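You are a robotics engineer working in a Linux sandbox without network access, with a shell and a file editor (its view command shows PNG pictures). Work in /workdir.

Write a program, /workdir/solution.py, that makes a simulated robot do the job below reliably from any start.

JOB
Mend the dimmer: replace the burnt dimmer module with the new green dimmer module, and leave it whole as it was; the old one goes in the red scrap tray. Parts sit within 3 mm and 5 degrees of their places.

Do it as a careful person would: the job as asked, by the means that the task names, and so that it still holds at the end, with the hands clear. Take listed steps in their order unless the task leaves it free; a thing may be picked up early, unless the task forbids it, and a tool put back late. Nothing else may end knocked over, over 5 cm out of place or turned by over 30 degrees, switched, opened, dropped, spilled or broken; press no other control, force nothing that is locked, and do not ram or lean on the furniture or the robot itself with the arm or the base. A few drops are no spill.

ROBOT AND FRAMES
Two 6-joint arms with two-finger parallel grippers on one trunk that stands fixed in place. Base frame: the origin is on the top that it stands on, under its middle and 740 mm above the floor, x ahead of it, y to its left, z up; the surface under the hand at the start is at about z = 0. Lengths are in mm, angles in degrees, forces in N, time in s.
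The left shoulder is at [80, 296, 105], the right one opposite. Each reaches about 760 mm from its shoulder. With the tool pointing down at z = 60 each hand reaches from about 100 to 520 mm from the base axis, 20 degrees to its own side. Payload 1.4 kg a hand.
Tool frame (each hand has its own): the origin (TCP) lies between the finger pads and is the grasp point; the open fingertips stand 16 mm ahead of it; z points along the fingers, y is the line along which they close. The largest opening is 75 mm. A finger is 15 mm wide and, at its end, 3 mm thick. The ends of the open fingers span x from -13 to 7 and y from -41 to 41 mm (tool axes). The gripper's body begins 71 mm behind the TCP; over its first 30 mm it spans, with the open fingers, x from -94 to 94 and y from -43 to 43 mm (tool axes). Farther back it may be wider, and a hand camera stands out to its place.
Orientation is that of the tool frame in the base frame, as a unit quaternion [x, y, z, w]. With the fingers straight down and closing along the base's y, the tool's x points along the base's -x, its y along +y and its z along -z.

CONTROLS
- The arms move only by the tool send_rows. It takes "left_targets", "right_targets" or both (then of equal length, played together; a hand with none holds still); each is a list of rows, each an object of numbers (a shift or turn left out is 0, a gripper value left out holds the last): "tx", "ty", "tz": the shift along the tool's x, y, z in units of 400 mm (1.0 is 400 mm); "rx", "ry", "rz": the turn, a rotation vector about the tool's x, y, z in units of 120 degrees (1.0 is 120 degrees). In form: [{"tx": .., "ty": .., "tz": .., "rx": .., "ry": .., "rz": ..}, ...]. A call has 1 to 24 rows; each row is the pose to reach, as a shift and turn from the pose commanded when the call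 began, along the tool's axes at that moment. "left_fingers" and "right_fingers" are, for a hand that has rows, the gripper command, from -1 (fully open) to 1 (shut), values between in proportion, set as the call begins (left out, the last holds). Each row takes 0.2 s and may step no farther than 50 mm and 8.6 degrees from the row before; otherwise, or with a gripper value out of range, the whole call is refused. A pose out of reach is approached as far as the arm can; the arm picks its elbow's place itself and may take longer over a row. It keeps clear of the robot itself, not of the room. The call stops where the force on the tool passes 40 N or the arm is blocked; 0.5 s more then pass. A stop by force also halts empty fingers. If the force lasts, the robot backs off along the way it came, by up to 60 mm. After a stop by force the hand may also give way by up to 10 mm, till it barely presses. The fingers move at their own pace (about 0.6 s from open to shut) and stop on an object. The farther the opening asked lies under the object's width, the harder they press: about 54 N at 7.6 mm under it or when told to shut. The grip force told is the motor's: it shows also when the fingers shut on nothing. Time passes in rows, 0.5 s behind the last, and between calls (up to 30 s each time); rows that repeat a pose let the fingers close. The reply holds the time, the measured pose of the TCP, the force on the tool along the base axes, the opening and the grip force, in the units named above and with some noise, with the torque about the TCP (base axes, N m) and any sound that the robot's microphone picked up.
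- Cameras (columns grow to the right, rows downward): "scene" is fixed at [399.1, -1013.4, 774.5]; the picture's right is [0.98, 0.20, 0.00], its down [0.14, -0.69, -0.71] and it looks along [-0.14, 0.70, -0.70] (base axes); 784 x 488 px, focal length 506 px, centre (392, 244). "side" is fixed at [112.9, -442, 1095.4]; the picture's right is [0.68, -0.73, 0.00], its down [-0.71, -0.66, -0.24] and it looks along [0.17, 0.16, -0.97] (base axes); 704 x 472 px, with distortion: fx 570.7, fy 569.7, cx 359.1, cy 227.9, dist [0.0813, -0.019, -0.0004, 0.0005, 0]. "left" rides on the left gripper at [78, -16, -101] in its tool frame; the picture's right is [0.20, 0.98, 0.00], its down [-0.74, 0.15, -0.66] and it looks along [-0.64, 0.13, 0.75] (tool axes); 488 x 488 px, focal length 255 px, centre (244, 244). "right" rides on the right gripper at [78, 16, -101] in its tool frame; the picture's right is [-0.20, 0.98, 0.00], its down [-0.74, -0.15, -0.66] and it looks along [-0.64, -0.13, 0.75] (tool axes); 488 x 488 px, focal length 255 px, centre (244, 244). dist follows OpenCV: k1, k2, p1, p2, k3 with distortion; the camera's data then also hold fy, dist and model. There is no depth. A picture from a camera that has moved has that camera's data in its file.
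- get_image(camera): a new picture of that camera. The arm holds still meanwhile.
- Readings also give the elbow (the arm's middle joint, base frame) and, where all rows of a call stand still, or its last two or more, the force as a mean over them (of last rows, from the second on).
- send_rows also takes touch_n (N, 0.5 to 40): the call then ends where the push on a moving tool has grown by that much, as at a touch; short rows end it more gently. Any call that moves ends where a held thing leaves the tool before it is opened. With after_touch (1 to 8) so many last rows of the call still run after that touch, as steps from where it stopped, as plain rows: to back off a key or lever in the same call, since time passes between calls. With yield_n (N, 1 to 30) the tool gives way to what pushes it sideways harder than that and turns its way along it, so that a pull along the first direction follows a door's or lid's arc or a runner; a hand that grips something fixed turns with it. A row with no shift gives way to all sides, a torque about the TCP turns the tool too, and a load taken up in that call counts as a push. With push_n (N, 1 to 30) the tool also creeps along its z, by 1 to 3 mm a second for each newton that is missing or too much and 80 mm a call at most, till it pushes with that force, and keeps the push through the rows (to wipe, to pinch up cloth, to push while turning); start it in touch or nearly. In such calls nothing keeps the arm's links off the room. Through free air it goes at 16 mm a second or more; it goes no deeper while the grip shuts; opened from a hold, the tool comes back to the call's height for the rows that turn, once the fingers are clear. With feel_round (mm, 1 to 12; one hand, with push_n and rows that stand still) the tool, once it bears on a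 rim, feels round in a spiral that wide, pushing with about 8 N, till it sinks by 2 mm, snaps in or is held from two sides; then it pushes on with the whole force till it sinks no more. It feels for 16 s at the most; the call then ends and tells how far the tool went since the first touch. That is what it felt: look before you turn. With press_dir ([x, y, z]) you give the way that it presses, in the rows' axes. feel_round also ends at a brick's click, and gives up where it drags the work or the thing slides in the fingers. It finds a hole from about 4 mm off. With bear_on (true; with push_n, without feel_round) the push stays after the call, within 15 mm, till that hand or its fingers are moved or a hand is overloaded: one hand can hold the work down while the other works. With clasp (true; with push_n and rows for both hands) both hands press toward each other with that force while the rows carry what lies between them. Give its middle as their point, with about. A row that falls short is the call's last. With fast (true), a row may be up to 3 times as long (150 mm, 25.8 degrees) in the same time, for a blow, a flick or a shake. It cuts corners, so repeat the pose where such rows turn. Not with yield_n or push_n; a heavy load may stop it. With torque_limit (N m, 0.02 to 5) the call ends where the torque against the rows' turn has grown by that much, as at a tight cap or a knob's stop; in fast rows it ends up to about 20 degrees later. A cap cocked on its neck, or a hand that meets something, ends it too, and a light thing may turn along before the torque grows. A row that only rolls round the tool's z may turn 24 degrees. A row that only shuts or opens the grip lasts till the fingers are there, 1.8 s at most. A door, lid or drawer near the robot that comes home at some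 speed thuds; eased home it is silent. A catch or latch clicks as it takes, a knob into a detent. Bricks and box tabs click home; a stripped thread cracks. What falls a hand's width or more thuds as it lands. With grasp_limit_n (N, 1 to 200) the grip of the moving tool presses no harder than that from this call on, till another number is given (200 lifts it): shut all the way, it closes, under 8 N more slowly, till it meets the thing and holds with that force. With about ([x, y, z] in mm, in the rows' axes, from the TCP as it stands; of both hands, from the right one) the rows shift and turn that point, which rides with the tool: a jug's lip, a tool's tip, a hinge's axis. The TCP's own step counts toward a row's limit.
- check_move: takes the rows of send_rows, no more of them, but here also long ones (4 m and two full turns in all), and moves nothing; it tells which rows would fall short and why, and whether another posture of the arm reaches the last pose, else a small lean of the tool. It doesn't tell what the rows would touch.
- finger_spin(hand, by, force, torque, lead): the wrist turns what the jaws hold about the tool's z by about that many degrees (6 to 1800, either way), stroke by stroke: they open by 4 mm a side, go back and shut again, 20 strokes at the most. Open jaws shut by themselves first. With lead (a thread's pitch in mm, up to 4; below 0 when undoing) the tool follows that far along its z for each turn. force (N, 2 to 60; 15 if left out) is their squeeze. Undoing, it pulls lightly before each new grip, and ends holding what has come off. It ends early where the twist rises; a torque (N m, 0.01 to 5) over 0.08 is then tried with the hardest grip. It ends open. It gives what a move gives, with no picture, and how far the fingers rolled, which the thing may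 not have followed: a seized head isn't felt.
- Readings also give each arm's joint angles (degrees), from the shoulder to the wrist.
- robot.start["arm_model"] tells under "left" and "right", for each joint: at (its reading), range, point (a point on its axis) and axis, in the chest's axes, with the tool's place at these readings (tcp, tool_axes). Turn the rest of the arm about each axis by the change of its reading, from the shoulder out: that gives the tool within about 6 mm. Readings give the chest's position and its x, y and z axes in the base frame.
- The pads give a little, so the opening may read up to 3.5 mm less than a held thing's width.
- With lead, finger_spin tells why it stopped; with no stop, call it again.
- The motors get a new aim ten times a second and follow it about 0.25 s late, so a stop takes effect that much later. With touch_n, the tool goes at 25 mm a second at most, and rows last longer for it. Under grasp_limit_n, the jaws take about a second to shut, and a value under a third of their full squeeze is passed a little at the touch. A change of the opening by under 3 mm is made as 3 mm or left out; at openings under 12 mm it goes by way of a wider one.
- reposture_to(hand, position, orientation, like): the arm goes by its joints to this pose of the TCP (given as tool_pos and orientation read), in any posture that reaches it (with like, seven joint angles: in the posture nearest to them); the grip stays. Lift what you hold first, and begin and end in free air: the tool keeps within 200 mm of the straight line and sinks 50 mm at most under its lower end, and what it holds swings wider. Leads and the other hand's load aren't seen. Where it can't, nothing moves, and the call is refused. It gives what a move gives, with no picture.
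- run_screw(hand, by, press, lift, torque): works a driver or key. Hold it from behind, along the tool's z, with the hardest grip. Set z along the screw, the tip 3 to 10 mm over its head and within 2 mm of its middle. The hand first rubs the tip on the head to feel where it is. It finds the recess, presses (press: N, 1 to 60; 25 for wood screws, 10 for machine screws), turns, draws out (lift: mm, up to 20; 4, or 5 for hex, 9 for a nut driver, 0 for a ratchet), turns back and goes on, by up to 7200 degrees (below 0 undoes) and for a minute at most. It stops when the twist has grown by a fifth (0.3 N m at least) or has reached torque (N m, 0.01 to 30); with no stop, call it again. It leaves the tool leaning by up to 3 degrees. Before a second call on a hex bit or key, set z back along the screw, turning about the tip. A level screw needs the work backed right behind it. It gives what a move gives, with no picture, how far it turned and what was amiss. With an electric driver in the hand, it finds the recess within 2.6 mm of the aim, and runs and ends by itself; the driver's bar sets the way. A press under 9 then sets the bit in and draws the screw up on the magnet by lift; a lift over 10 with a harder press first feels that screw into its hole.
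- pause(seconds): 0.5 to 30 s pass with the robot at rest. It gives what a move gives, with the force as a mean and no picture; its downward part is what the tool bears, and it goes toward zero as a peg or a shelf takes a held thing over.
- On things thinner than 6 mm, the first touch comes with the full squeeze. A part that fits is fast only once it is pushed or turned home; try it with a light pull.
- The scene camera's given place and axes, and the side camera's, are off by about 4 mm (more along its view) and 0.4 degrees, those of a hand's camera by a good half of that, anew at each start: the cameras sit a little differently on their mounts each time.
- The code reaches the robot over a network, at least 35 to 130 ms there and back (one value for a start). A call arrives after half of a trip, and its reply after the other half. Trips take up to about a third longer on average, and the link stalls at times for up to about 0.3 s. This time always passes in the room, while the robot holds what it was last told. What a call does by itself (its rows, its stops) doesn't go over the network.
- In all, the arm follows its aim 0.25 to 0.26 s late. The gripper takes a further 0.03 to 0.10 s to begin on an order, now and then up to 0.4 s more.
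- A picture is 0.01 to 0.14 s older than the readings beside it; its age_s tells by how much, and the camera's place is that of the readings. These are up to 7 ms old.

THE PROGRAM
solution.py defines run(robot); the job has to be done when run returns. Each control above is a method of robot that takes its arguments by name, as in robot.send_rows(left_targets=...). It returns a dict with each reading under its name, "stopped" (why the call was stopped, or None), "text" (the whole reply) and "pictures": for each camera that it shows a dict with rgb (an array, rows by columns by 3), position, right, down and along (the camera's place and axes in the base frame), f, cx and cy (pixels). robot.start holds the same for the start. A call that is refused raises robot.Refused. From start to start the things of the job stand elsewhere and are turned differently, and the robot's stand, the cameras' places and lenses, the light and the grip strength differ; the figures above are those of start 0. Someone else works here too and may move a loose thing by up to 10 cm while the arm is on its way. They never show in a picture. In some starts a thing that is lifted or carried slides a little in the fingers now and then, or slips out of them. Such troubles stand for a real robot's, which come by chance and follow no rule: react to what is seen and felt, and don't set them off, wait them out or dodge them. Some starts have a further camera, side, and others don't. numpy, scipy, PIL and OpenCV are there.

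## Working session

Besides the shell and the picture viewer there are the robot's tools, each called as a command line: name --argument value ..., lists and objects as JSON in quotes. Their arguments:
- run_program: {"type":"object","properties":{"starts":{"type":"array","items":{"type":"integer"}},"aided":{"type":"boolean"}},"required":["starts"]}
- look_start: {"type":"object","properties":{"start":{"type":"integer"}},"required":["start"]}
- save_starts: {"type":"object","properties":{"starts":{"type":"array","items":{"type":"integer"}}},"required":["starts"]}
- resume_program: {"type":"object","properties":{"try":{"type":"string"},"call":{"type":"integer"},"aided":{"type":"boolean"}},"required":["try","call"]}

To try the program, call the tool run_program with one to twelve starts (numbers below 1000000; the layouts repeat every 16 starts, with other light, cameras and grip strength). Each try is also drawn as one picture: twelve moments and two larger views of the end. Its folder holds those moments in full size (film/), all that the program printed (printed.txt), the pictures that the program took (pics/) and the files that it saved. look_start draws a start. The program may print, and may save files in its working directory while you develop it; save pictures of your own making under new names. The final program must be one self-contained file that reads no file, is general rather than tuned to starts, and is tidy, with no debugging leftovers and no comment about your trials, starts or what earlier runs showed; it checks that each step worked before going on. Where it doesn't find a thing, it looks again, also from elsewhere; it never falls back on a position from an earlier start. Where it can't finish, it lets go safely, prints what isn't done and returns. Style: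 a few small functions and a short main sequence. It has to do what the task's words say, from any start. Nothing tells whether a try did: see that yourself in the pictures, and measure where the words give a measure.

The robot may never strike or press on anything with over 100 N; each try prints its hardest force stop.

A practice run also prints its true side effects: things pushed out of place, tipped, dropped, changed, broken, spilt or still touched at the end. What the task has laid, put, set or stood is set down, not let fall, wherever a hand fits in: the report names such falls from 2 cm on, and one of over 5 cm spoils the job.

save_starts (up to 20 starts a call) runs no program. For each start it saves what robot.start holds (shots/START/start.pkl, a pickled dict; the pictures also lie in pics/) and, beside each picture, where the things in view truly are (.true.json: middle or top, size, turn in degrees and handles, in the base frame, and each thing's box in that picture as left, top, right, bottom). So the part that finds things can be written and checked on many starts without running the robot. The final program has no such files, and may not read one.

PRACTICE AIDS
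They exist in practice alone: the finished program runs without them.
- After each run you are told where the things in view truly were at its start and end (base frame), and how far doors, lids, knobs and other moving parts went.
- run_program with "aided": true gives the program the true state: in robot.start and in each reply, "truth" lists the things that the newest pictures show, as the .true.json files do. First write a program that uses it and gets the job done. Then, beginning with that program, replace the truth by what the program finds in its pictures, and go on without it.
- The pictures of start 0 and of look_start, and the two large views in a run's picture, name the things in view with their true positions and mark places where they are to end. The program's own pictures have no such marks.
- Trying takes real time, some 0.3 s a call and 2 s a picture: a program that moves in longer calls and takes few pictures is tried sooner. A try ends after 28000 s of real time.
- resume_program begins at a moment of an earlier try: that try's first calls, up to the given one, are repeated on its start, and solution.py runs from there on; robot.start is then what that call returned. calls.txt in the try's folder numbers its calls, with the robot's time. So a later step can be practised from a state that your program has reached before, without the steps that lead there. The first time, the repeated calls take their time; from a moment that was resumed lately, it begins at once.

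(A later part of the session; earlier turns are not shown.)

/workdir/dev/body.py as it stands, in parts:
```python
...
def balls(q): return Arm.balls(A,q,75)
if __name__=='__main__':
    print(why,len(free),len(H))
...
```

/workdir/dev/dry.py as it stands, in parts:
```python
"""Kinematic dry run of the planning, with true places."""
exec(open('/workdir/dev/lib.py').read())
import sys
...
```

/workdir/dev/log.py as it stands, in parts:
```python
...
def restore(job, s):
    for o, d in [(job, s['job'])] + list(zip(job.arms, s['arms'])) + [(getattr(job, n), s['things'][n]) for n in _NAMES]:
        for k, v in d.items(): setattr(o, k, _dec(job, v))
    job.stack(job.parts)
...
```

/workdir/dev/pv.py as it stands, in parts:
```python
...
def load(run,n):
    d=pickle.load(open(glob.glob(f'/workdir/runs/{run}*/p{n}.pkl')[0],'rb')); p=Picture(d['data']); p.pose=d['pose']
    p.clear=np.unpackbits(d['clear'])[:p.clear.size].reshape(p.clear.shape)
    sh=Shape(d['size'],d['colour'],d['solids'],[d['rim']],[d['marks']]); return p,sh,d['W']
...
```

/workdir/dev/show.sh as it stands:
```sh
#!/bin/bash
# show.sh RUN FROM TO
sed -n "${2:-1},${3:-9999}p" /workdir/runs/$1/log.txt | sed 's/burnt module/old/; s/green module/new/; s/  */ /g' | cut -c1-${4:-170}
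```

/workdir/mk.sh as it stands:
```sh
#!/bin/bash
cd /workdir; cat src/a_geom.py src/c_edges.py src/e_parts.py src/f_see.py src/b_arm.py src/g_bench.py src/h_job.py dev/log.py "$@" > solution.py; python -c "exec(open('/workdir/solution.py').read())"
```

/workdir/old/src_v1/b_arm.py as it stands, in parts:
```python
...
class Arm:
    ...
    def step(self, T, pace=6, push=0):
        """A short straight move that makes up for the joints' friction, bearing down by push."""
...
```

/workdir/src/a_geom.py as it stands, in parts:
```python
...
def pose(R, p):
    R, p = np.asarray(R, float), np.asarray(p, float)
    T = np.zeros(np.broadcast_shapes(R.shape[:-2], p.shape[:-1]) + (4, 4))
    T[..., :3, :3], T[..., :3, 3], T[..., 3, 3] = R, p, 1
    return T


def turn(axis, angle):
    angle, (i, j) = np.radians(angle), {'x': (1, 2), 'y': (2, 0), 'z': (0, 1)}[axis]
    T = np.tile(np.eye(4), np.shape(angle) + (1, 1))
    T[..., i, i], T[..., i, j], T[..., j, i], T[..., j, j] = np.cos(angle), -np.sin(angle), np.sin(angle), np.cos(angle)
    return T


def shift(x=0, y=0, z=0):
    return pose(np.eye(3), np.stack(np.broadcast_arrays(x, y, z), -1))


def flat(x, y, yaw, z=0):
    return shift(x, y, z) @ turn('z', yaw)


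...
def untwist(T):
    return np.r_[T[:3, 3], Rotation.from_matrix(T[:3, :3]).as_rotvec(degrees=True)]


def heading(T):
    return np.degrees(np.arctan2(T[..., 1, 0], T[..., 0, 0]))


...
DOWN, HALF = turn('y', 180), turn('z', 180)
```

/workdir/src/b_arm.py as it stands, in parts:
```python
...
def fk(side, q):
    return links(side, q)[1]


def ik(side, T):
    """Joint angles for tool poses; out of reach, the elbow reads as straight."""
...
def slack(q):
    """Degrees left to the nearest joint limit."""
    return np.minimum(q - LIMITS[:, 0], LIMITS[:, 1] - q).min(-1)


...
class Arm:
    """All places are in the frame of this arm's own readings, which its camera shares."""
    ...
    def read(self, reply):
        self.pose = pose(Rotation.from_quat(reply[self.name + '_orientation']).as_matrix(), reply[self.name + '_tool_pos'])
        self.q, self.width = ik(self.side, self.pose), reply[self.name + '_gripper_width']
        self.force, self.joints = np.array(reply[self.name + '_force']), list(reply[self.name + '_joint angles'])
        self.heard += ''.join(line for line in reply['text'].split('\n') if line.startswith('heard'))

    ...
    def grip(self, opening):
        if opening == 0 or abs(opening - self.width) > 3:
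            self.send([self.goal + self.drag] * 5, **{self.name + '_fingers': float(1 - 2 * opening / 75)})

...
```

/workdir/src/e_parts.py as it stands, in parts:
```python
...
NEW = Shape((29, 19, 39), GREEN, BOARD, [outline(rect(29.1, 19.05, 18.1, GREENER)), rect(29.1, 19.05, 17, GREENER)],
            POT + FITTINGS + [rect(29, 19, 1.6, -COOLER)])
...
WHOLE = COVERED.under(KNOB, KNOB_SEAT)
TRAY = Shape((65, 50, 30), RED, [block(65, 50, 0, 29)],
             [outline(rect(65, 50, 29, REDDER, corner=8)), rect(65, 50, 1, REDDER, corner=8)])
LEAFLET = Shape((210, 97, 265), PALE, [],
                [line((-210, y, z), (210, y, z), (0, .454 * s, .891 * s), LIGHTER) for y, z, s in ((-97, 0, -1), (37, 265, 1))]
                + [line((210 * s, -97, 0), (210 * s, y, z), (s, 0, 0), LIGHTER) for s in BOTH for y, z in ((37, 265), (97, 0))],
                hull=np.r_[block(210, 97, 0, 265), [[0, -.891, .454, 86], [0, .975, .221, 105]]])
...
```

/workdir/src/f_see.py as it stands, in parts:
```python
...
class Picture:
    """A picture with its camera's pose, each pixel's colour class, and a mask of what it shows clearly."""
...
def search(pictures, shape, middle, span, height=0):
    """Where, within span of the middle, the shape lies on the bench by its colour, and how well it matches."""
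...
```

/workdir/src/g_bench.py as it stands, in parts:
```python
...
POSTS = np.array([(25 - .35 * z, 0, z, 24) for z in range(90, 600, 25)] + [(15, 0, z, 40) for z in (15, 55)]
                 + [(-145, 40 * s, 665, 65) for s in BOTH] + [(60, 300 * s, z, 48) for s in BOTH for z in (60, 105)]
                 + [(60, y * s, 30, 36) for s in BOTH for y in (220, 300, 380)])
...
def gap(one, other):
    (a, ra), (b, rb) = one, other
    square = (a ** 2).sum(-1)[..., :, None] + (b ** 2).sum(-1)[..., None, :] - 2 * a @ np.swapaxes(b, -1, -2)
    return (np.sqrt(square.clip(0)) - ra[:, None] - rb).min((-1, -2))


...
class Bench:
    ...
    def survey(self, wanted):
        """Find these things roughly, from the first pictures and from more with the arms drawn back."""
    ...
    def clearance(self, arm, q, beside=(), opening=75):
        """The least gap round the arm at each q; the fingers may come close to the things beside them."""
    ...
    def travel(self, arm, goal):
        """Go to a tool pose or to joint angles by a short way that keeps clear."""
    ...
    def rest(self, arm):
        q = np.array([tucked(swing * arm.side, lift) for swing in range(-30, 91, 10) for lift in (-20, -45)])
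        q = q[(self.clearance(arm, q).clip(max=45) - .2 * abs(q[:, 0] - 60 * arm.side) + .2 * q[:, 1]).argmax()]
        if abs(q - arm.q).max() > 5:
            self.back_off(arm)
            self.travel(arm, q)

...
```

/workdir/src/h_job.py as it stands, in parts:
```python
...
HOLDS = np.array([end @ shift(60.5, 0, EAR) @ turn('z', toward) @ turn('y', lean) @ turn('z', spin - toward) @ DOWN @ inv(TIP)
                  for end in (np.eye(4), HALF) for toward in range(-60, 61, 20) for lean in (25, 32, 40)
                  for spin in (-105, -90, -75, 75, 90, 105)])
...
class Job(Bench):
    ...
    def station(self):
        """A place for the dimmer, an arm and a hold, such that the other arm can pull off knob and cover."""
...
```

run_program --starts '[100,101,102,103,104,105,106,107,108,109,110,111]' --aided true

```text
start 100: the program ran to its end; ended at 287 s after 138 calls; force stops 0; side effects: dim burnt is still touched; picture: runs/043_start100/film.png
truly, at the start (base frame, mm): dimmer base middle [275.0, 187.0, 6.0], turned -143.0 degrees; green dimmer module middle [247.0, 48.0, 20.0], turned -112.0 degrees; dimmer cover middle [275.0, 187.0, 21.0], turned -143.0 degrees; dimmer knob middle [275.0, 187.0, 43.0], turned -143.0 degrees; red scrap tray top [697.0, 162.0, 4.0], turned -178.0 degrees; leaflet middle [539.0, -136.0, 133.0], turned -173.0 degrees; scrap tray middle [697.0, 162.0, 15.0], turned -178.0 degrees; masking tape middle [740.0, -348.0, 13.0], turned -96.0 degrees; leaflet middle [420.0, -703.0, 133.0], turned 0.0 degrees; marker pen middle [100.0, -592.0, 9.0], turned 84.0 degrees
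truly, at the end (base frame, mm): dimmer base middle [267.0, 177.0, 6.0], turned 118.0 degrees; green dimmer module middle [247.0, 48.0, 20.0], turned -112.0 degrees; dimmer cover middle [481.0, 243.0, 13.0], turned 89.0 degrees; dimmer knob middle [357.0, 269.0, 9.0], turned 118.0 degrees; burnt dimmer module middle [510.0, 105.0, 54.0], turned -149.0 degrees; red scrap tray top [697.0, 162.0, 4.0], turned -178.0 degrees; scrap tray middle [697.0, 162.0, 15.0], turned -178.0 degrees; leaflet middle [539.0, -136.0, 133.0], turned -173.0 degrees; marker pen middle [100.0, -592.0, 9.0], turned 84.0 degrees; leaflet middle [420.0, -703.0, 133.0], turned 0.0 degrees
stopped early
L103 put the burnt module in the tray | trouble: the scrap tray has moved
L108 put the burnt module in the tray | trouble: the right arm was stopped: stopped in row 5 (right hand): the arm was blocked (hand on something outside); the commanded 
L114 put the burnt module in the tray | trouble: the right arm was stopped: stopped in row 9 (right hand): the arm was blocked (hand on something outside); the commanded 
L126 put the burnt module in the tray | trouble: the right arm was stopped: stopped in row 9 (right hand): the arm was blocked (hand on something outside); the commanded 
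L133 put the burnt module in the tray | trouble: the right arm was stopped: stopped in row 9 (right hand): the arm was blocked (hand on something outside); the commanded 
L148 put the burnt module in the tray | trouble: no place for the burnt module
calls 138 clock 286.7

start 101: the program did not end by itself; ended at 11 s after 6 calls; force stops 0; side effects: none; picture: runs/043_start101/film.png
truly, at the start (base frame, mm): dimmer base middle [264.0, -342.0, 6.0], turned -26.0 degrees; green dimmer module middle [351.0, -526.0, 20.0], turned -93.0 degrees; dimmer cover middle [264.0, -342.0, 21.0], turned -26.0 degrees; dimmer knob middle [264.0, -342.0, 43.0], turned -26.0 degrees; red scrap tray top [182.0, -141.0, 4.0], turned -46.0 degrees; leaflet middle [578.0, -161.0, 133.0], turned -82.0 degrees; scrap tray middle [182.0, -141.0, 15.0], turned -46.0 degrees; masking tape middle [698.0, 190.0, 13.0], turned -6.0 degrees; bench bin middle [718.0, 370.0, 30.0], turned -92.0 degrees
truly, at the end (base frame, mm): dimmer base middle [264.0, -342.0, 6.0], turned -26.0 degrees; green dimmer module middle [351.0, -526.0, 20.0], turned -93.0 degrees; dimmer cover middle [264.0, -342.0, 21.0], turned -26.0 degrees; dimmer knob middle [264.0, -342.0, 43.0], turned -26.0 degrees; red scrap tray top [182.0, -141.0, 4.0], turned -46.0 degrees

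start 102: the program ran to its end; ended at 465 s after 234 calls; force stops 0; side effects: none; picture: runs/043_start102/film.png
truly, at the start (base frame, mm): dimmer base middle [229.0, -214.0, 6.0], turned -121.0 degrees; green dimmer module middle [314.0, -373.0, 20.0], turned -150.0 degrees; dimmer cover middle [229.0, -214.0, 21.0], turned -121.0 degrees; dimmer knob middle [229.0, -214.0, 43.0], turned -121.0 degrees; red scrap tray top [344.0, 290.0, 4.0], turned -102.0 degrees; scrap tray middle [344.0, 290.0, 15.0], turned -102.0 degrees; masking tape middle [698.0, 290.0, 13.0], turned -6.0 degrees; leaflet middle [600.0, -13.0, 133.0], turned -102.0 degrees; bench bin middle [718.0, 470.0, 30.0], turned -92.0 degrees; bench bin middle [718.0, -530.0, 30.0], turned -88.0 degrees
truly, at the end (base frame, mm): dimmer base middle [227.0, -216.0, 6.0], turned -121.0 degrees; green dimmer module middle [227.0, -216.0, 24.0], turned -121.0 degrees; dimmer cover middle [227.0, -216.0, 21.0], turned -120.0 degrees; dimmer knob middle [227.0, -216.0, 43.0], turned -119.0 degrees; burnt dimmer module middle [345.0, 291.0, 24.0], turned -101.0 degrees; red scrap tray top [344.0, 290.0, 4.0], turned -102.0 degrees; scrap tray middle [344.0, 290.0, 15.0], turned -102.0 degrees
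calls 234 clock 464.7

start 103: the program ran to its end; ended at 378 s after 185 calls; force stops 0; side effects: none; picture: runs/043_start103/film.png
truly, at the start (base frame, mm): dimmer base middle [248.0, -112.0, 6.0], turned -104.0 degrees; green dimmer module middle [326.0, -431.0, 20.0], turned -6.0 degrees; dimmer cover middle [248.0, -112.0, 21.0], turned -104.0 degrees; dimmer knob middle [248.0, -112.0, 43.0], turned -104.0 degrees; red scrap tray top [267.0, 354.0, 4.0], turned -58.0 degrees; scrap tray middle [267.0, 354.0, 15.0], turned -58.0 degrees; leaflet middle [551.0, -57.0, 133.0], turned -108.0 degrees; masking tape middle [648.0, 340.0, 13.0], turned -6.0 degrees; bench bin middle [668.0, 520.0, 30.0], turned -92.0 degrees; bench bin middle [668.0, -480.0, 30.0], turned -88.0 degrees
truly, at the end (base frame, mm): dimmer base middle [243.0, -104.0, 6.0], turned -103.0 degrees; green dimmer module middle [243.0, -104.0, 24.0], turned 77.0 degrees; dimmer cover middle [243.0, -104.0, 21.0], turned -103.0 degrees; dimmer knob middle [243.0, -104.0, 43.0], turned -103.0 degrees; burnt dimmer module middle [265.0, 349.0, 24.0], turned -57.0 degrees; red scrap tray top [267.0, 354.0, 4.0], turned -58.0 degrees; scrap tray middle [267.0, 354.0, 15.0], turned -58.0 degrees
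calls 185 clock 377.8

start 104: the program ran to its end; ended at 489 s after 253 calls; force stops 0; side effects: none; picture: runs/043_start104/film.png
truly, at the start (base frame, mm): dimmer base middle [337.0, -217.0, 6.0], turned -112.0 degrees; green dimmer module middle [398.0, -437.0, 20.0], turned 120.0 degrees; dimmer cover middle [337.0, -217.0, 21.0], turned -112.0 degrees; dimmer knob middle [337.0, -217.0, 43.0], turned -112.0 degrees; red scrap tray top [183.0, 23.0, 4.0], turned -32.0 degrees; masking tape middle [359.0, 274.0, 13.0], turned 39.0 degrees; bench bin middle [246.0, 416.0, 30.0], turned -47.0 degrees; leaflet middle [567.0, -46.0, 133.0], turned -48.0 degrees; scrap tray middle [183.0, 23.0, 15.0], turned -32.0 degrees
truly, at the end (base frame, mm): dimmer base middle [332.0, -218.0, 6.0], turned -112.0 degrees; green dimmer module middle [332.0, -218.0, 24.0], turned -112.0 degrees; dimmer cover middle [332.0, -218.0, 21.0], turned -112.0 degrees; dimmer knob middle [332.0, -218.0, 43.0], turned -112.0 degrees; burnt dimmer module middle [184.0, 23.0, 24.0], turned -4.0 degrees; red scrap tray top [183.0, 23.0, 4.0], turned -32.0 degrees; masking tape middle [359.0, 274.0, 13.0], turned 39.0 degrees; bench bin middle [246.0, 416.0, 30.0], turned -47.0 degrees; scrap tray middle [183.0, 23.0, 15.0], turned -32.0 degrees
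L104 fit the new module | trouble: the new module has moved
calls 253 clock 488.9

start 105: the program ran to its end; ended at 392 s after 188 calls; force stops 0; side effects: none; picture: runs/043_start105/film.png
truly, at the start (base frame, mm): dimmer base middle [207.0, -42.0, 6.0], turned -50.0 degrees; green dimmer module middle [289.0, -404.0, 20.0], turned -138.0 degrees; dimmer cover middle [207.0, -42.0, 21.0], turned -50.0 degrees; dimmer knob middle [207.0, -42.0, 43.0], turned -50.0 degrees; red scrap tray top [211.0, 200.0, 4.0], turned -125.0 degrees; scrap tray middle [211.0, 200.0, 15.0], turned -125.0 degrees; leaflet middle [495.0, -50.0, 133.0], turned -90.0 degrees; masking tape middle [648.0, 290.0, 13.0], turned -6.0 degrees; bench bin middle [668.0, 470.0, 30.0], turned -92.0 degrees; bench bin middle [668.0, -530.0, 30.0], turned -88.0 degrees
truly, at the end (base frame, mm): dimmer base middle [213.0, -44.0, 6.0], turned -49.0 degrees; green dimmer module middle [212.0, -44.0, 24.0], turned -49.0 degrees; dimmer cover middle [213.0, -44.0, 21.0], turned -49.0 degrees; dimmer knob middle [213.0, -44.0, 43.0], turned -45.0 degrees; burnt dimmer module middle [213.0, 202.0, 24.0], turned 55.0 degrees; red scrap tray top [211.0, 200.0, 4.0], turned -125.0 degrees; scrap tray middle [211.0, 200.0, 15.0], turned -125.0 degrees
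calls 188 clock 392.0

start 106: the program ran to its end; ended at 474 s after 239 calls; force stops 0; side effects: none; picture: runs/043_start106/film.png
truly, at the start (base frame, mm): dimmer base middle [400.0, -76.0, 6.0], turned -96.0 degrees; green dimmer module middle [235.0, -141.0, 20.0], turned -156.0 degrees; dimmer cover middle [400.0, -76.0, 21.0], turned -96.0 degrees; dimmer knob middle [400.0, -76.0, 43.0], turned -96.0 degrees; red scrap tray top [265.0, 319.0, 4.0], turned -66.0 degrees; scrap tray middle [265.0, 319.0, 15.0], turned -66.0 degrees; leaflet middle [579.0, -84.0, 133.0], turned -91.0 degrees; masking tape middle [698.0, 290.0, 13.0], turned -6.0 degrees; bench bin middle [718.0, 470.0, 30.0], turned -92.0 degrees; bench bin middle [718.0, -530.0, 30.0], turned -88.0 degrees
truly, at the end (base frame, mm): dimmer base middle [394.0, -80.0, 6.0], turned -96.0 degrees; green dimmer module middle [394.0, -79.0, 24.0], turned -96.0 degrees; dimmer cover middle [394.0, -80.0, 21.0], turned -96.0 degrees; dimmer knob middle [394.0, -80.0, 43.0], turned -95.0 degrees; burnt dimmer module middle [265.0, 318.0, 24.0], turned 114.0 degrees; red scrap tray top [265.0, 319.0, 4.0], turned -66.0 degrees; scrap tray middle [265.0, 319.0, 15.0], turned -66.0 degrees
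calls 239 clock 474.4

start 107: the program ran to its end; ended at 389 s after 188 calls; force stops 0; side effects: dim base is still touched; picture: runs/043_start107/film.png
truly, at the start (base frame, mm): dimmer base middle [372.0, -249.0, 6.0], turned -109.0 degrees; green dimmer module middle [484.0, -344.0, 20.0], turned 158.0 degrees; dimmer cover middle [372.0, -249.0, 21.0], turned -109.0 degrees; dimmer knob middle [372.0, -249.0, 43.0], turned -109.0 degrees; red scrap tray top [278.0, -85.0, 4.0], turned 33.0 degrees; masking tape middle [288.0, 416.0, 13.0], turned 39.0 degrees; scrap tray middle [278.0, -85.0, 15.0], turned 33.0 degrees; leaflet middle [506.0, 69.0, 133.0], turned -43.0 degrees; bench bin middle [175.0, 557.0, 30.0], turned -47.0 degrees
truly, at the end (base frame, mm): dimmer base middle [169.0, 67.0, 6.0], turned -29.0 degrees; green dimmer module middle [484.0, -344.0, 20.0], turned 158.0 degrees; dimmer cover middle [169.0, 67.0, 21.0], turned -29.0 degrees; dimmer knob middle [169.0, 67.0, 43.0], turned -29.0 degrees; red scrap tray top [278.0, -85.0, 4.0], turned 33.0 degrees; scrap tray middle [278.0, -85.0, 15.0], turned 33.0 degrees; leaflet middle [506.0, 69.0, 133.0], turned -43.0 degrees; masking tape middle [288.0, 416.0, 13.0], turned 39.0 degrees
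stopped early
L43 take the knob off | trouble: the left arm fell short
L66 take the knob off | trouble: the left arm fell short
L89 take the knob off | trouble: the left arm fell short
L112 take the knob off | trouble: the left arm fell short
L135 take the knob off | trouble: the left arm fell short
L158 take the knob off | trouble: the left arm fell short
calls 188 clock 389.3

start 108: the program ran to its end; ended at 406 s after 198 calls; force stops 0; side effects: none; picture: runs/043_start108/film.png
truly, at the start (base frame, mm): dimmer base middle [313.0, -82.0, 6.0], turned -32.0 degrees; green dimmer module middle [258.0, -452.0, 20.0], turned -61.0 degrees; dimmer cover middle [313.0, -82.0, 21.0], turned -32.0 degrees; dimmer knob middle [313.0, -82.0, 43.0], turned -32.0 degrees; red scrap tray top [344.0, 306.0, 4.0], turned -51.0 degrees; scrap tray middle [344.0, 306.0, 15.0], turned -51.0 degrees; masking tape middle [698.0, 290.0, 13.0], turned -6.0 degrees; leaflet middle [591.0, -30.0, 133.0], turned -104.0 degrees; bench bin middle [718.0, 470.0, 30.0], turned -92.0 degrees; bench bin middle [718.0, -530.0, 30.0], turned -88.0 degrees
truly, at the end (base frame, mm): dimmer base middle [307.0, -81.0, 6.0], turned -31.0 degrees; green dimmer module middle [307.0, -81.0, 24.0], turned 149.0 degrees; dimmer cover middle [307.0, -81.0, 21.0], turned -31.0 degrees; dimmer knob middle [307.0, -81.0, 43.0], turned -31.0 degrees; burnt dimmer module middle [343.0, 310.0, 24.0], turned -81.0 degrees; red scrap tray top [344.0, 306.0, 4.0], turned -51.0 degrees; scrap tray middle [344.0, 306.0, 15.0], turned -51.0 degrees
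calls 198 clock 405.5

start 109: the program ran to its end; ended at 535 s after 272 calls; force stops 0; side effects: none; picture: runs/043_start109/film.png
truly, at the start (base frame, mm): dimmer base middle [365.0, 284.0, 6.0], turned 24.0 degrees; green dimmer module middle [435.0, 413.0, 20.0], turned -78.0 degrees; dimmer cover middle [365.0, 284.0, 21.0], turned 24.0 degrees; dimmer knob middle [365.0, 284.0, 43.0], turned 24.0 degrees; red scrap tray top [134.0, 113.0, 4.0], turned 71.0 degrees; scrap tray middle [134.0, 113.0, 15.0], turned 71.0 degrees; leaflet middle [66.0, 574.0, 133.0], turned 42.0 degrees
truly, at the end (base frame, mm): dimmer base middle [364.0, 279.0, 6.0], turned 23.0 degrees; green dimmer module middle [364.0, 279.0, 24.0], turned -157.0 degrees; dimmer cover middle [364.0, 279.0, 21.0], turned 23.0 degrees; dimmer knob middle [364.0, 279.0, 43.0], turned 22.0 degrees; burnt dimmer module middle [130.0, 116.0, 24.0], turned 131.0 degrees; red scrap tray top [134.0, 113.0, 4.0], turned 71.0 degrees; leaflet middle [66.0, 574.0, 133.0], turned 42.0 degrees
calls 272 clock 535.1

start 110: the program ran to its end; ended at 472 s after 229 calls; force stops 0; side effects: none; picture: runs/043_start110/film.png
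truly, at the start (base frame, mm): dimmer base middle [220.0, 228.0, 6.0], turned -112.0 degrees; green dimmer module middle [408.0, 60.0, 20.0], turned 39.0 degrees; dimmer cover middle [220.0, 228.0, 21.0], turned -112.0 degrees; dimmer knob middle [220.0, 228.0, 43.0], turned -112.0 degrees; red scrap tray top [258.0, 492.0, 4.0], turned -80.0 degrees; leaflet middle [629.0, 170.0, 133.0], turned -78.0 degrees; scrap tray middle [258.0, 492.0, 15.0], turned -80.0 degrees; bench bin middle [718.0, -330.0, 30.0], turned -88.0 degrees; masking tape middle [698.0, 490.0, 13.0], turned -6.0 degrees
truly, at the end (base frame, mm): dimmer base middle [217.0, 227.0, 6.0], turned -112.0 degrees; green dimmer module middle [217.0, 227.0, 24.0], turned 68.0 degrees; dimmer cover middle [217.0, 227.0, 21.0], turned -112.0 degrees; dimmer knob middle [217.0, 227.0, 43.0], turned -111.0 degrees; burnt dimmer module middle [256.0, 491.0, 24.0], turned 102.0 degrees; red scrap tray top [258.0, 492.0, 4.0], turned -80.0 degrees; scrap tray middle [258.0, 492.0, 15.0], turned -80.0 degrees
calls 229 clock 471.9

start 111: the program ran to its end; ended at 531 s after 277 calls; force stops 0; side effects: none; picture: runs/043_start111/film.png
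truly, at the start (base frame, mm): dimmer base middle [396.0, -173.0, 6.0], turned 14.0 degrees; green dimmer module middle [292.0, -252.0, 20.0], turned 173.0 degrees; dimmer cover middle [396.0, -173.0, 21.0], turned 14.0 degrees; dimmer knob middle [396.0, -173.0, 43.0], turned 14.0 degrees; red scrap tray top [200.0, 18.0, 4.0], turned -83.0 degrees; masking tape middle [359.0, 345.0, 13.0], turned 39.0 degrees; bench bin middle [246.0, 486.0, 30.0], turned -47.0 degrees; scrap tray middle [200.0, 18.0, 15.0], turned -83.0 degrees; leaflet middle [576.0, 16.0, 133.0], turned -57.0 degrees; bench bin middle [69.0, 663.0, 30.0], turned -43.0 degrees
truly, at the end (base frame, mm): dimmer base middle [394.0, -169.0, 6.0], turned 14.0 degrees; green dimmer module middle [394.0, -169.0, 24.0], turned -166.0 degrees; dimmer cover middle [394.0, -169.0, 21.0], turned 14.0 degrees; dimmer knob middle [394.0, -169.0, 43.0], turned 14.0 degrees; burnt dimmer module middle [202.0, 20.0, 24.0], turned 96.0 degrees; red scrap tray top [200.0, 18.0, 4.0], turned -83.0 degrees; masking tape middle [359.0, 345.0, 13.0], turned 39.0 degrees; bench bin middle [246.0, 486.0, 30.0], turned -47.0 degrees; scrap tray middle [200.0, 18.0, 15.0], turned -83.0 degrees; leaflet middle [576.0, 16.0, 133.0], turned -57.0 degrees
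L198 fit the cover | trouble: the cover did not snap home
calls 277 clock 530.7
```

```bash
cd /workdir; ls runs/043_start101; tail -20 runs/043_start101/printed.txt; cat runs/043_start101/calls.txt | cut -c1-200; free -m; echo; dev/show.sh 043_start100 76 150 260 | grep -v "^ true"
```

```text
calls.txt
film
film.png
pics
printed.txt
solution.py
state2.txt
1 0.8 s reposture_to
2 1.7 s reposture_to
3 6.5 s send_rows
4 10.7 s send_rows
5 10.8 s get_image
6 11.0 s get_image
               total        used        free      shared  buff/cache   available
Mem:            3984         372        2769          13        1074        3612
Swap:              0           0           0

 miss [ 0.08 0.03 1.28 0.11 -0.24 0.16] 
take cover left 58.1 [ 2.53 0.68 1.39 -0.32 0.4 -0.35] 
 !! 82 send_rows ['heard: pop'] None
 pull 8 [ 1.3 -0.1 8.4] [-0.3 0.1 -1.6] [-1.2 0.1 27.1] heard: pop 
 held cover 0.91 [12.35 0.15 16.11] [-0.13 0.84 -0.49 -0.29 0.01 -0.03] 
park cover 142.66 [480. 240. 0. -0. -0. -90.] 
 travel left spread 20 least 13.11 ends 13.11 high 45.22 
 lower [-0.14 1.73 3.38] [ 0.1 -0.2 0. ] 
 lower [-0.44 1.63 2.08] [2.9 0.2 5.7] 
STEP put the old in the tray call 92 t 193.0
choose old [(23, 'left'), (16, 'left'), (11, 'left'), (38, 'left'), (-68, 'right'), (8, 'right'), (-5, 'right')] 
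 travel right spread 20 least 22.43 ends 22.91 high 0.0 
 travel left spread 20 least 24.53 ends 24.53 high 0.0 
 spot dimmer 0.96 [266.12 172.66 0.16 -2.67 0.49 -62.01] [p13]
 offset 0.9 [ 0.13 -4.11 52.65 -0.03 130.58 -0.15] [ 0. -0.3 0.8] [p14]
 miss [-2.46 4.1 -2.28 -0.1 -0.58 0.07] 
 offset 0.91 [ -0.49 1.84 55.97 -0.27 130.07 0.11] [ 0.8 -0.2 0.9] [p15]
 miss [-0.33 -1.84 0.35 0.17 -0.07 0.16] 
take old left 37.0 [ 0.47 0.14 0.35 0.11 0.24 -0.24] 
 held old 0.9 [22.37 0.53 17.49] [-1.13 0.54 -0.96 0.9 -1.6 -0.26] 
 travel left spread 20 least 25.36 ends 25.36 high 17.37 
 held old 0.86 [ 29.87 -10.96 11.23] [ -9.6 -11.58 -1.18 -2.49 10.13 0.62] 
 spot scrap tray 0.84 [713.17 167.25 -22.85 -1.27 -0.75 -87.24] [p16]
trouble: the scrap tray has moved
 at call 112
 !! 113 send_rows [] stopped in row 5 (right hand): the arm was blocked (hand on something outside); the commanded pose is now the measured one
 stop [ 0.2 -0.3 -0.2] [-0.14 0.17 -0.66 0.28 0.2 -0.13] 
trouble: the right arm was stopped: stopped in row 5 (right hand): the arm was blocked (hand on something outside); the commanded pose is now the measured one
 at call 113
 travel right spread 20 least 27.91 ends 27.91 high 0.0 
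 !! 114 send_rows [] stopped in row 9 (right hand): the arm was blocked (hand on something outside); the commanded pose is now the measured one
 stop [ 1.4 -0.4 -0.2] [ 0.04 0.04 -0.05 -0.03 -0.18 0.1 ] 
trouble: the right arm was stopped: stopped in row 9 (right hand): the arm was blocked (hand on something outside); the commanded pose is now the measured one
 at call 114
park old 124.39 [510. 90. 0. 0. 0. 30.] 
 travel left spread 20 least 30.44 ends 30.44 high 0.0 
 lower [1.64 1.77 8.54] [ 0.1 -0.5 0.9] 
 lower [2.04 1.67 1.84] [-0.2 -0.9 0.5] 
 lower [ 2.44 1.07 -0.96] [-0.6 -0.7 5. ] 
choose old [(15, 'left'), (39, 'left'), (26, 'left'), (-54, 'right'), (4, 'right')] 
 travel right spread 20 least 28.07 ends 28.07 high 0.0 
 !! 123 send_rows [] stopped in row 9 (right hand): the arm was blocked (hand on something outside); the commanded pose is now the measured one
 stop [0.2 0. 0. ] [-0.09 -0.64 0.79 -0.46 -0.14 0.02] 
trouble: the right arm was stopped: stopped in row 9 (right hand): the arm was blocked (hand on something outside); the commanded pose is now the measured one
 at call 123
choose old [(14, 'left'), (51, 'left'), (1, 'left'), (-36, 'right'), (5, 'right')] 
 travel right spread 20 least 28.22 ends 28.22 high 0.0 
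 !! 125 send_rows [] stopped in row 9 (right hand): the arm was blocked (hand on something outside); the commanded pose is now the measured one
 stop [-0.7 0.3 1.4] [-0.01 0.11 -0.19 0.27 0.11 -0.2 ] 
trouble: the right arm was stopped: stopped in row 9 (right hand): the arm was blocked (hand on something outside); the commanded pose is now the measured one
 at call 125
choose old [(37, 'left'), (34, 'left'), (42, 'left'), (-58, 'right'), (-4, 'right')] 
 travel right spread 20 least 28.33 ends 28.33 high 0.0 
 travel left spread 20 least 38.45 ends 38.45 high 0.0 
 spot old 0.92 [513.64 105.51 -3.38 -0.82 0.87 29.76] [p17]
 travel left spread 20 least 41.24 ends 41.24 high 0.0 
 offset 0.83 [ -0.09 2.39 51.03 0.61 130.1 0.67] [ 0.4 -0.7 1. ] [p18]
 miss [-0.83 -2.38 -0.57 0.28 -0.1 -0.67] 
take old left 37.0 [-1.56 2.22 0.7 -0.19 -0.32 0.19] 
 held old 0.84 [23.13 -0.85 17.66] [ 0.36 1.49 -0.33 -0.4 -0.58 -0.86] 
 travel right spread 20 least 28.6 ends 28.6 high 0.0 
trouble: no place for the old
 at call 138
```

```bash
cd /workdir; dev/show.sh 043_start107 8 68 280 | grep -v "^ true"
```

```text
STEP take the knob off call 8 t 13.6
choose dimmer [(46, 'right'), (60, 'right'), (53, 'right'), (48, 'right'), (35, 'right')] 
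 travel right spread 20 least 20.0 ends 20.0 high 0.0 
 spot dimmer 0.99 [ 377.62 -241.88 0.87 4.96 -2.03 -110.8 ] [p0]
station right 3000 16.67 12.64 [150. 90. -30.] False [-0.6 0.22 -0.77] 
station left 3000 14.94 11.83 [ 150. -30. -120.] False [ 0.6 -0.22 -0.77] 
choose dimmer [(33, 'right'), (60, 'right'), (53, 'right'), (48, 'right'), (35, 'right')] 
 travel right spread 20 least 16.19 ends 16.19 high 0.0 
 spot dimmer 0.99 [ 377.96 -241.49 1.87 5.11 -2.26 -110.92] [p1]
 offset 0.99 [ -0.1 0.69 51.39 179.8 0.01 -0.22] [-0.1 -0.5 1.3] [p2]
 miss [ 0.09 0.69 -1.61 0.2 0.14 0.01] 
take dimmer right 58.1 [-1.7 2.14 1.63 -0.48 -0.47 -0.11] 
 held dimmer 0.93 [ 2.41 -0.43 27.01] [ 0.48 -1.94 0.33 -0.15 0.87 0.15] 
 travel right spread 20 least 21.84 ends 23.8 high 1.99 
 lower [ 2.18 1.63 12.9 ] [-1.7 2.2 7.1] 
 travel right spread 20 least 14.12 ends 14.12 high 0.0 
 travel right spread 20 least -3.41 ends -3.41 high 0.0 
 spot dimmer 0.91 [162.93 89.05 8.13 3.93 -0.67 -29.36] [p3]
 travel right spread 20 least 5.36 ends 5.36 high 0.0 
 offset 0.89 [ 69.39 -3.37 42.26 109.27 -109.97 -51.28] [0.6 0.1 0.7] [p4]
 miss [ 0.08 -0.61 -0.5 0.09 0.11 -0.34] 
 spot dimmer 0.93 [158.22 80.09 -1.1 2.95 -0.85 -28.57] [p5]
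hold [-1.84 0.96 0.88 -0.3 0.62 0.7 ] [ 0.5 1.8 28.9] 
choose knob [(45, 'left'), (28, 'left'), (10, 'left'), (-39, 'left')] 
 travel left spread 12 least 28.31 ends 29.48 high 0.0 
 spot dimmer 0.94 [169.99 69.53 3.06 -0.64 0.32 -26.39] [p6]
 travel left spread 20 least 31.9 ends 31.9 high 0.0 
 !! 47 send_rows ['left hand out of reach, approached as far as the arm can: row 3 (row 3: the arm would meet the other arm; short by 5.0 mm and 1.0 degrees)'] None
trouble: the left arm fell short
 at call 48
station right 3000 15.73 21.73 [169.99 69.53 -26.39] True [-0.6 0.22 -0.77] 
station left 3000 16.29 15.27 [150. -30. 60.] False [-0.64 -0. -0.77] 
 travel left spread 20 least 18.68 ends 18.68 high 0.0 
 travel right spread 20 least 11.03 ends 11.03 high 0.0 
 travel right spread 20 least 8.53 ends 8.53 high 0.0 
 spot dimmer 0.97 [164.29 87.75 6.38 3.62 -1.03 -29.49] [p7]
 travel right spread 20 least 9.04 ends 9.33 high 0.0 
 offset 0.91 [ 70.48 -2.67 40.63 109.86 -109.09 -50.8 ] [ 0.4 -1. 1.2] [p8]
 miss [ 0.5 1.3 -1.23 0.21 -0.53 0.2 ] 
 spot dimmer 0.93 [157.72 80.22 -0.12 3.11 -0.86 -28.69] [p9]
hold [-0.84 1.36 0.82 0.2 0.42 0.72] [ 1.7 1.8 29.1] 
choose knob [(44, 'left'), (26, 'left'), (8, 'left'), (-39, 'left')] 
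 travel left spread 20 least 26.61 ends 29.87 high 0.0 
 spot dimmer 0.94 [168.96 69.19 3.04 -0.89 0.54 -26.53] [p10]
 travel left spread 20 least 30.72 ends 30.72 high 0.0 
 !! 75 send_rows ['left hand out of reach, approached as far as the arm can: row 3 (row 3: the arm would meet the other arm; short by 8.0 mm and 1.0 degrees)'] None
trouble: the left arm fell short
 at call 76
```

View /workdir/runs/043_start100/film.png

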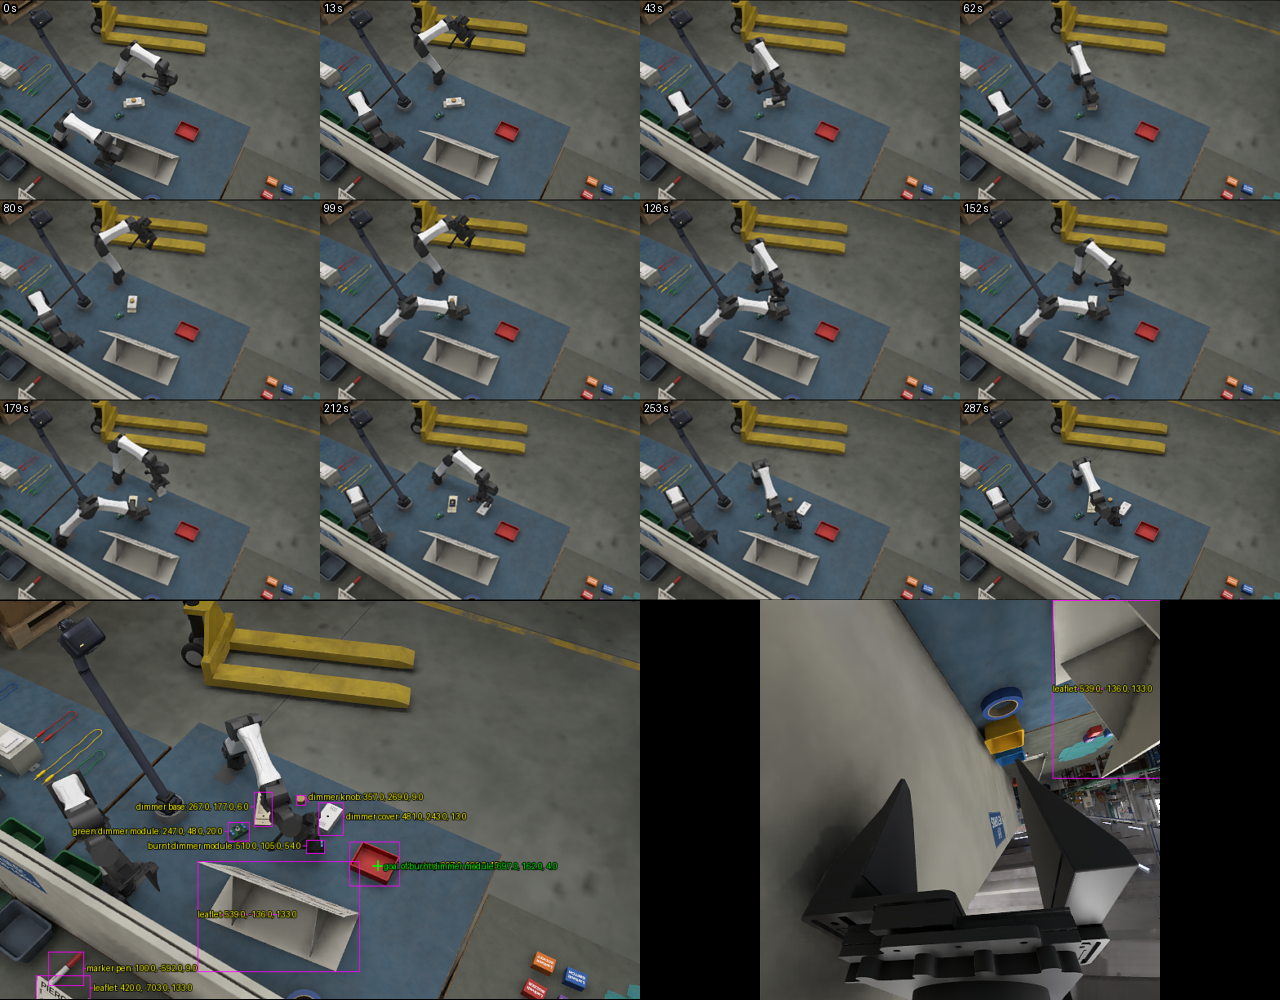

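```bash
cd /workdir; ./mk.sh; cat dev/lib.py; cat > dev/st.py <<'E'
exec(open('/workdir/dev/lib.py').read())
def state(run,call):
    s=_pk.loads(_zl.decompress(_b64.b64decode(open(glob.glob(f'/workdir/runs/{run}*/state{call}.txt')[0]).read())))
    class R:
        class Refused(Exception): pass
        start=pickle.load(open('/workdir/shots/0/start.pkl','rb'))
        def reposture_to(s,**k): return s.start
    j=Job(R()); restore(j,s); return j
E
cat > /tmp/t.py <<'E'
exec(open('/workdir/dev/st.py').read())
import re
j=state('043_start107',48); L,R=j.arms
print('skew',untwist(R.skew)); sk=R.skew
for name,S in (('skew',sk),('read',np.eye(4))):
    R.skew=S
    for qn,q in (('q',R.q),('goal',R.goal)):
        a,b=L.balls(L.q,L.width),R.balls(q,0); D=norm(a[0][:,None]-b[0],axis=-1)-a[1][:,None]-b[1]
        print(name,qn,D.min(),np.unravel_index(D.argmin(),D.shape))
print(untwist(inv(j.dimmer.pose)@L.pose))
d=pickle.load(open('runs/040_start6/body.pkl','rb'))
class A: side=-1; load=None; skew=np.eye(4)
class B: side=1; load=None; skew=np.eye(4)
for qs,t in d['out']:
    m=re.search(r'\(row (\d+): ([^;]*); short by ([\d.]+) mm',t)
    if m and 'other' in m[2]:
        a,b=Arm.balls(A,qs[int(m[1])-1],75),Arm.balls(B,d['other'],75); D=norm(a[0][:,None]-b[0],axis=-1)-a[1][:,None]-b[1]
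        print(round(D.min()),np.unravel_index(D.argmin(),D.shape),m[3],end='; ')
j=state('043_start100',113); print(); print(j.wall[1]); print(heading(j.leaflet.pose), [ (a.q,a.pose[:3,3]) for a in j.arms])
cv2.imwrite('v/m.png',cv2.resize(np.uint8(j.bare[::-1,::-1])*255,None,fx=4,fy=4,interpolation=0))
E
python /tmp/t.py; /usr/bin/time -v python dev/dry.py 5 2>&1 | grep -i "maximum res"
```

```text
import pickle,sys,json,glob,time
for f in ('a_geom','c_edges','e_parts','f_see','b_arm','g_bench','h_job'): exec(open(f'/workdir/src/{f}.py').read())
np.set_printoptions(precision=2, suppress=True, linewidth=170)
S=sorted(int(p.split('/')[-1]) for p in glob.glob('/workdir/shots/*'))
def truth(s):
    out={}
    for f in glob.glob(f'/workdir/shots/{s}/pics/*.true.json'):
        for t in json.load(open(f))['things']:
            if 'centre' in t: out[t['name']]=flat(*t['centre'][:2],t['yaw'])
    return out
def sheet(ims,cols,out='/workdir/v/m.png',sc=1):
    ims=list(ims)
    while len(ims)%cols: ims.append(np.zeros_like(ims[0]))
    im=np.vstack([np.hstack(ims[i:i+cols]) for i in range(0,len(ims),cols)])
    cv2.imwrite(out,cv2.resize(im,None,fx=sc,fy=sc,interpolation=cv2.INTER_AREA))
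def draw(p,shape,W,size=600):
    V=edges_in_view(p,shape,W); uv=p.project(W,V[:,:3]); f,n,w=find_edges(p,V,W,2); e=((f-uv)*n).sum(1)
    lo=np.maximum(uv.min(0)-20,0).astype(int); hi=(uv.max(0)+20).astype(int)
    im=np.ascontiguousarray((p.data['rgb']*(.6+.4*p.clear[...,None])).astype('u1')[lo[1]:hi[1],lo[0]:hi[0],::-1]); sc=size/max(im.shape[:2])
    im=cv2.resize(im,None,fx=sc,fy=sc,interpolation=cv2.INTER_CUBIC)
    for q,a,b in zip(uv,e,w): cv2.circle(im,tuple(np.int32((q-lo+.5)*sc)),2,(0,255,0) if b>0 and abs(a)<.4 else (0,255,255) if b>0 and abs(a)<1 else (0,0,255),-1)
    return cv2.copyMakeBorder(im,0,max(0,size-im.shape[0]),0,max(0,size-im.shape[1]),0)[:size,:size]Traceback (most recent call last):
  File "/tmp/t.py", line 3, in <module>
    j=state('043_start107',48); L,R=j.arms
  File "<string>", line 3, in state
NameError: name '_pk' is not defined
```

```bash
cd /workdir; sed -i '1a exec(open("/workdir/dev/log.py").read().split("_init, _attempt, main")[0])' dev/st.py; python /tmp/t.py; cat > /tmp/m.py <<'E'
exec(open('/workdir/dev/st.py').read())
import resource
rss=lambda: resource.getrusage(resource.RUSAGE_SELF).ru_maxrss//1024
d=pickle.load(open('/workdir/shots/5/start.pkl','rb')); P=[Picture(v) for v in d['pictures'].values()]
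print(rss())
for sh in (LEAFLET,TRAY,WHOLE,NEW):
    t=time.time(); search(P+P[:2],sh,(350,0),(420,750)); print(rss(),time.time()-t)
j=state('043_start107',48); j.holder=None; t=time.time(); j.station(); print(rss(),time.time()-t)
E
python /tmp/m.py
```

```text
skew [ 15.31 -16.75  13.69  -3.24   1.83   2.2 ]
skew q 43.13695422790633 (np.int64(35), np.int64(32))
skew goal 41.3410634674639 (np.int64(35), np.int64(31))
read q 24.675438659004115 (np.int64(35), np.int64(32))
read goal 28.87030396429151 (np.int64(35), np.int64(31))
[  -9.84    2.42  107.85 -128.66 -124.77   -0.42]
-3 (np.int64(35), np.int64(27)) 5.0; -32 (np.int64(35), np.int64(26)) 66.0; -1 (np.int64(35), np.int64(27)) 20.0; 13 (np.int64(35), np.int64(28)) 3.0; 1 (np.int64(35), np.int64(27)) 7.0; 11 (np.int64(35), np.int64(28)) 11.0; -5 (np.int64(35), np.int64(27)) 9.0; 18 (np.int64(35), np.int64(29)) 10.0; 5 (np.int64(13), np.int64(27)) 9.0; -6 (np.int64(35), np.int64(28)) 9.0; 84 (np.int64(35), np.int64(26)) 70.0; 7 (np.int64(15), np.int64(26)) 7.0; -20 (np.int64(35), np.int64(27)) 24.0; 8 (np.int64(35), np.int64(28)) 5.0; 1 (np.int64(35), np.int64(27)) 11.0; 
[642.28 644.93 644.54 641.1  635.18 626.42 614.7  600.08 617.41 648.73 676.99]
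-172.8315551574033 [(array([-17.75,  36.56,  75.18,  22.02,  14.36, -14.85]), array([611.6, 155.3,  86.8])), (array([-25.56, -25.09,  91.97,  70.27,  12.57,  -6.71]), array([ 289.3, -375.1,  291.7]))]
117
152 0.6651937961578369
207 1.1722965240478516
552 4.01861047744751
552 4.979426860809326
station right 3000 19.0 25.0 [169.99  69.53 -26.39] True [-0.5   0.18 -0.85] 
station left 3000 11.41 10.3 [ 120.  -30. -120.] False [ 0.6  -0.22 -0.77] 
552 2.279221534729004
```

```bash
cd /workdir; cat > /tmp/x.py <<'E'
def main(robot):
    import re, pickle
    job = Job(robot); job.survey([job.tray, job.dimmer, job.new])
    rng = np.random.default_rng(2); out = []
    def ask(arm, way):
        steps = [untwist(T) / np.repeat([400, 120], 3) for T in inv(arm.aim) @ way]
        targets = [dict(zip(('tx', 'ty', 'tz', 'rx', 'ry', 'rz'), step.tolist())) for step in steps]
        return robot.check_move(**{arm.name + '_targets': targets})
    for k in range(16):
        arm, other = job.arms[::1 if k % 2 else -1]
        job.rest(arm); job.rest(other)
        while True:
            place = flat(rng.uniform(160, 330), rng.uniform(-120, 120), rng.uniform(-180, 180), 80)
            H = place @ HOLDS[rng.integers(len(HOLDS))]; q = ik(other.side, H)
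            if slack(q) > 10 and job.clearance(other, q) > 15: break
        job.travel(other, H); other.grip(0 if k % 4 < 2 else 75); arm.grip(rng.choice([55, 75])); n = tries = 0
        while n < 70 and tries < 200000:
            tries += 1
            T = place @ shift(*rng.uniform(-1, 1, 3) * (70, 70, 50) + (0, 0, 60)) @ turn('z', rng.uniform(-180, 180)) @ turn('y', rng.uniform(0, 30)) @ turn('z', rng.uniform(-180, 180)) @ DOWN
            q1 = ik(arm.side, T)
            if slack(q1) < 4: continue
            ob = other.balls(other.q, other.width)
            qs = np.linspace(arm.goal, q1, 200); g = gap(arm.balls(qs, arm.width), ob)
            if g[-1] > 15 or g.min() < g[-1] - 10 and g[-1] > -10 or gap(arm.balls(qs, 75), (POSTS[:, :3], POSTS[:, 3])).min() < 20: continue
            a = np.argmax(g < 65); b = np.argmax(g < -20) if g.min() < -20 else 199
            if a == 0: continue
            qs = np.r_[np.linspace(arm.goal, qs[a], 7)[1:], np.linspace(qs[a], qs[b], 19)[1:]]
            n += 1
            try: r = ask(arm, fk(arm.side, qs))
            except robot.Refused as e: continue
            out.append((arm.side, qs, arm.width, other.q, other.width, r['text']))
        other.grip(75); arm.grip(75)
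    pickle.dump(out, open('body.pkl', 'wb'))
E
./mk.sh /tmp/x.py
```

```text
(no output)
```

run_program --starts '[6]' --aided true

```text
start 6: the program ran to its end; ended at 430 s after 1214 calls; force stops 0; side effects: none; picture: runs/044_start6/film.png
truly, at the start (base frame, mm): dimmer base middle [229.0, -214.0, 6.0], turned -121.0 degrees; green dimmer module middle [314.0, -373.0, 20.0], turned -150.0 degrees; dimmer cover middle [229.0, -214.0, 21.0], turned -121.0 degrees; dimmer knob middle [229.0, -214.0, 43.0], turned -121.0 degrees; red scrap tray top [344.0, 290.0, 4.0], turned -102.0 degrees; scrap tray middle [344.0, 290.0, 15.0], turned -102.0 degrees; masking tape middle [698.0, 290.0, 13.0], turned -6.0 degrees; leaflet middle [600.0, -13.0, 133.0], turned -102.0 degrees; bench bin middle [718.0, 470.0, 30.0], turned -92.0 degrees; bench bin middle [718.0, -530.0, 30.0], turned -88.0 degrees
truly, at the end (base frame, mm): dimmer base middle [229.0, -214.0, 6.0], turned -121.0 degrees; green dimmer module middle [314.0, -373.0, 20.0], turned -150.0 degrees; dimmer cover middle [229.0, -214.0, 21.0], turned -121.0 degrees; dimmer knob middle [229.0, -214.0, 43.0], turned -121.0 degrees; red scrap tray top [344.0, 290.0, 4.0], turned -102.0 degrees; leaflet middle [600.0, -13.0, 133.0], turned -102.0 degrees; scrap tray middle [344.0, 290.0, 15.0], turned -102.0 degrees
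calls 1214 clock 422.4
```

```bash
cd /workdir; ./mk.sh; cat > dev/arms.py <<'E'
import pickle,re,numpy as np,collections
exec(open('/workdir/solution.py').read())
d=pickle.load(open('runs/044_start6/body.pkl','rb'))
free=[];hit=[];why=collections.Counter()
for side,qs,w,oq,ow,t in d:
    m=re.search(r'\(row (\d+): ([^;]*); short by ([\d.]+) mm',t)
    k=int(m[1])-1 if m else 24
    if m: why[re.sub(r'\d','N',m[2])]+=1
    free+=[(side,q,w,oq,ow) for q in qs[max(5,k-4):k]]
    if m and 'other' in m[2] and k>5: hit.append((side,qs[k],w,oq,ow))
def B(side,q,w):
    class A: load=None; skew=np.eye(4)
    A.side=side
    return Arm.balls(A,q,w)
def D(s):
    a,b=B(s[0],s[1],s[2]),B(-s[0],s[3],s[4]); return norm(a[0][:,None]-b[0],axis=-1)-a[1][:,None]-b[1]
if __name__=='__main__':
    print(why,len(d),len(free),len(hit))
    Dh=np.array([D(s) for s in hit]); Df=np.array([D(s) for s in free])
    g=Dh.min((1,2)); gf=Df.min((1,2))
    print('hit',np.percentile(g,[0,10,25,50,75,90,95,99,100]).round(),'free',np.percentile(gf,[0,1,10,25,50]).round())
    c=collections.defaultdict(list)
    for x in Dh: c[tuple(sorted(map(int,np.unravel_index(x.argmin(),x.shape))))].append(x.min())
    for k,v in sorted(c.items(),key=lambda kv:-max(kv[1]))[:25]: print(k,len(v),np.round([np.median(v),max(v)]))
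E
python dev/arms.py
```

```text
Counter({'the arm would meet the other arm': 469, 'joint N at its end (N is at the shoulder)': 103, 'joint N, N at its end (N is at the shoulder)': 11}) 1120 4265 469
hit [-23. -20. -14.  -6.   0.   6.   9.  25.  46.] free [-25. -22. -17. -11.  -0.]
(19, 35) 23 [ 1. 46.]
(14, 19) 8 [-14.  39.]
(35, 35) 47 [-3. 29.]
(13, 18) 2 [ 6. 28.]
(12, 18) 13 [-5. 24.]
(13, 20) 1 [23. 23.]
(18, 35) 21 [-1. 22.]
(18, 19) 4 [-6. 16.]
(18, 18) 8 [-15.  16.]
(18, 20) 2 [-4. 15.]
(23, 35) 111 [-1. 13.]
(13, 19) 5 [-4.  8.]
(16, 18) 3 [-10.   8.]
(19, 19) 3 [-14.   7.]
(34, 35) 1 [7. 7.]
(25, 35) 1 [6. 6.]
(24, 35) 2 [6. 6.]
(22, 35) 7 [-3.  6.]
(12, 15) 4 [-9.  5.]
(13, 15) 6 [-10.   4.]
(9, 14) 3 [-15.   4.]
(30, 35) 3 [1. 3.]
(15, 35) 6 [-10.   3.]
(8, 14) 6 [-15.   1.]
(16, 35) 5 [-7.  1.]
```

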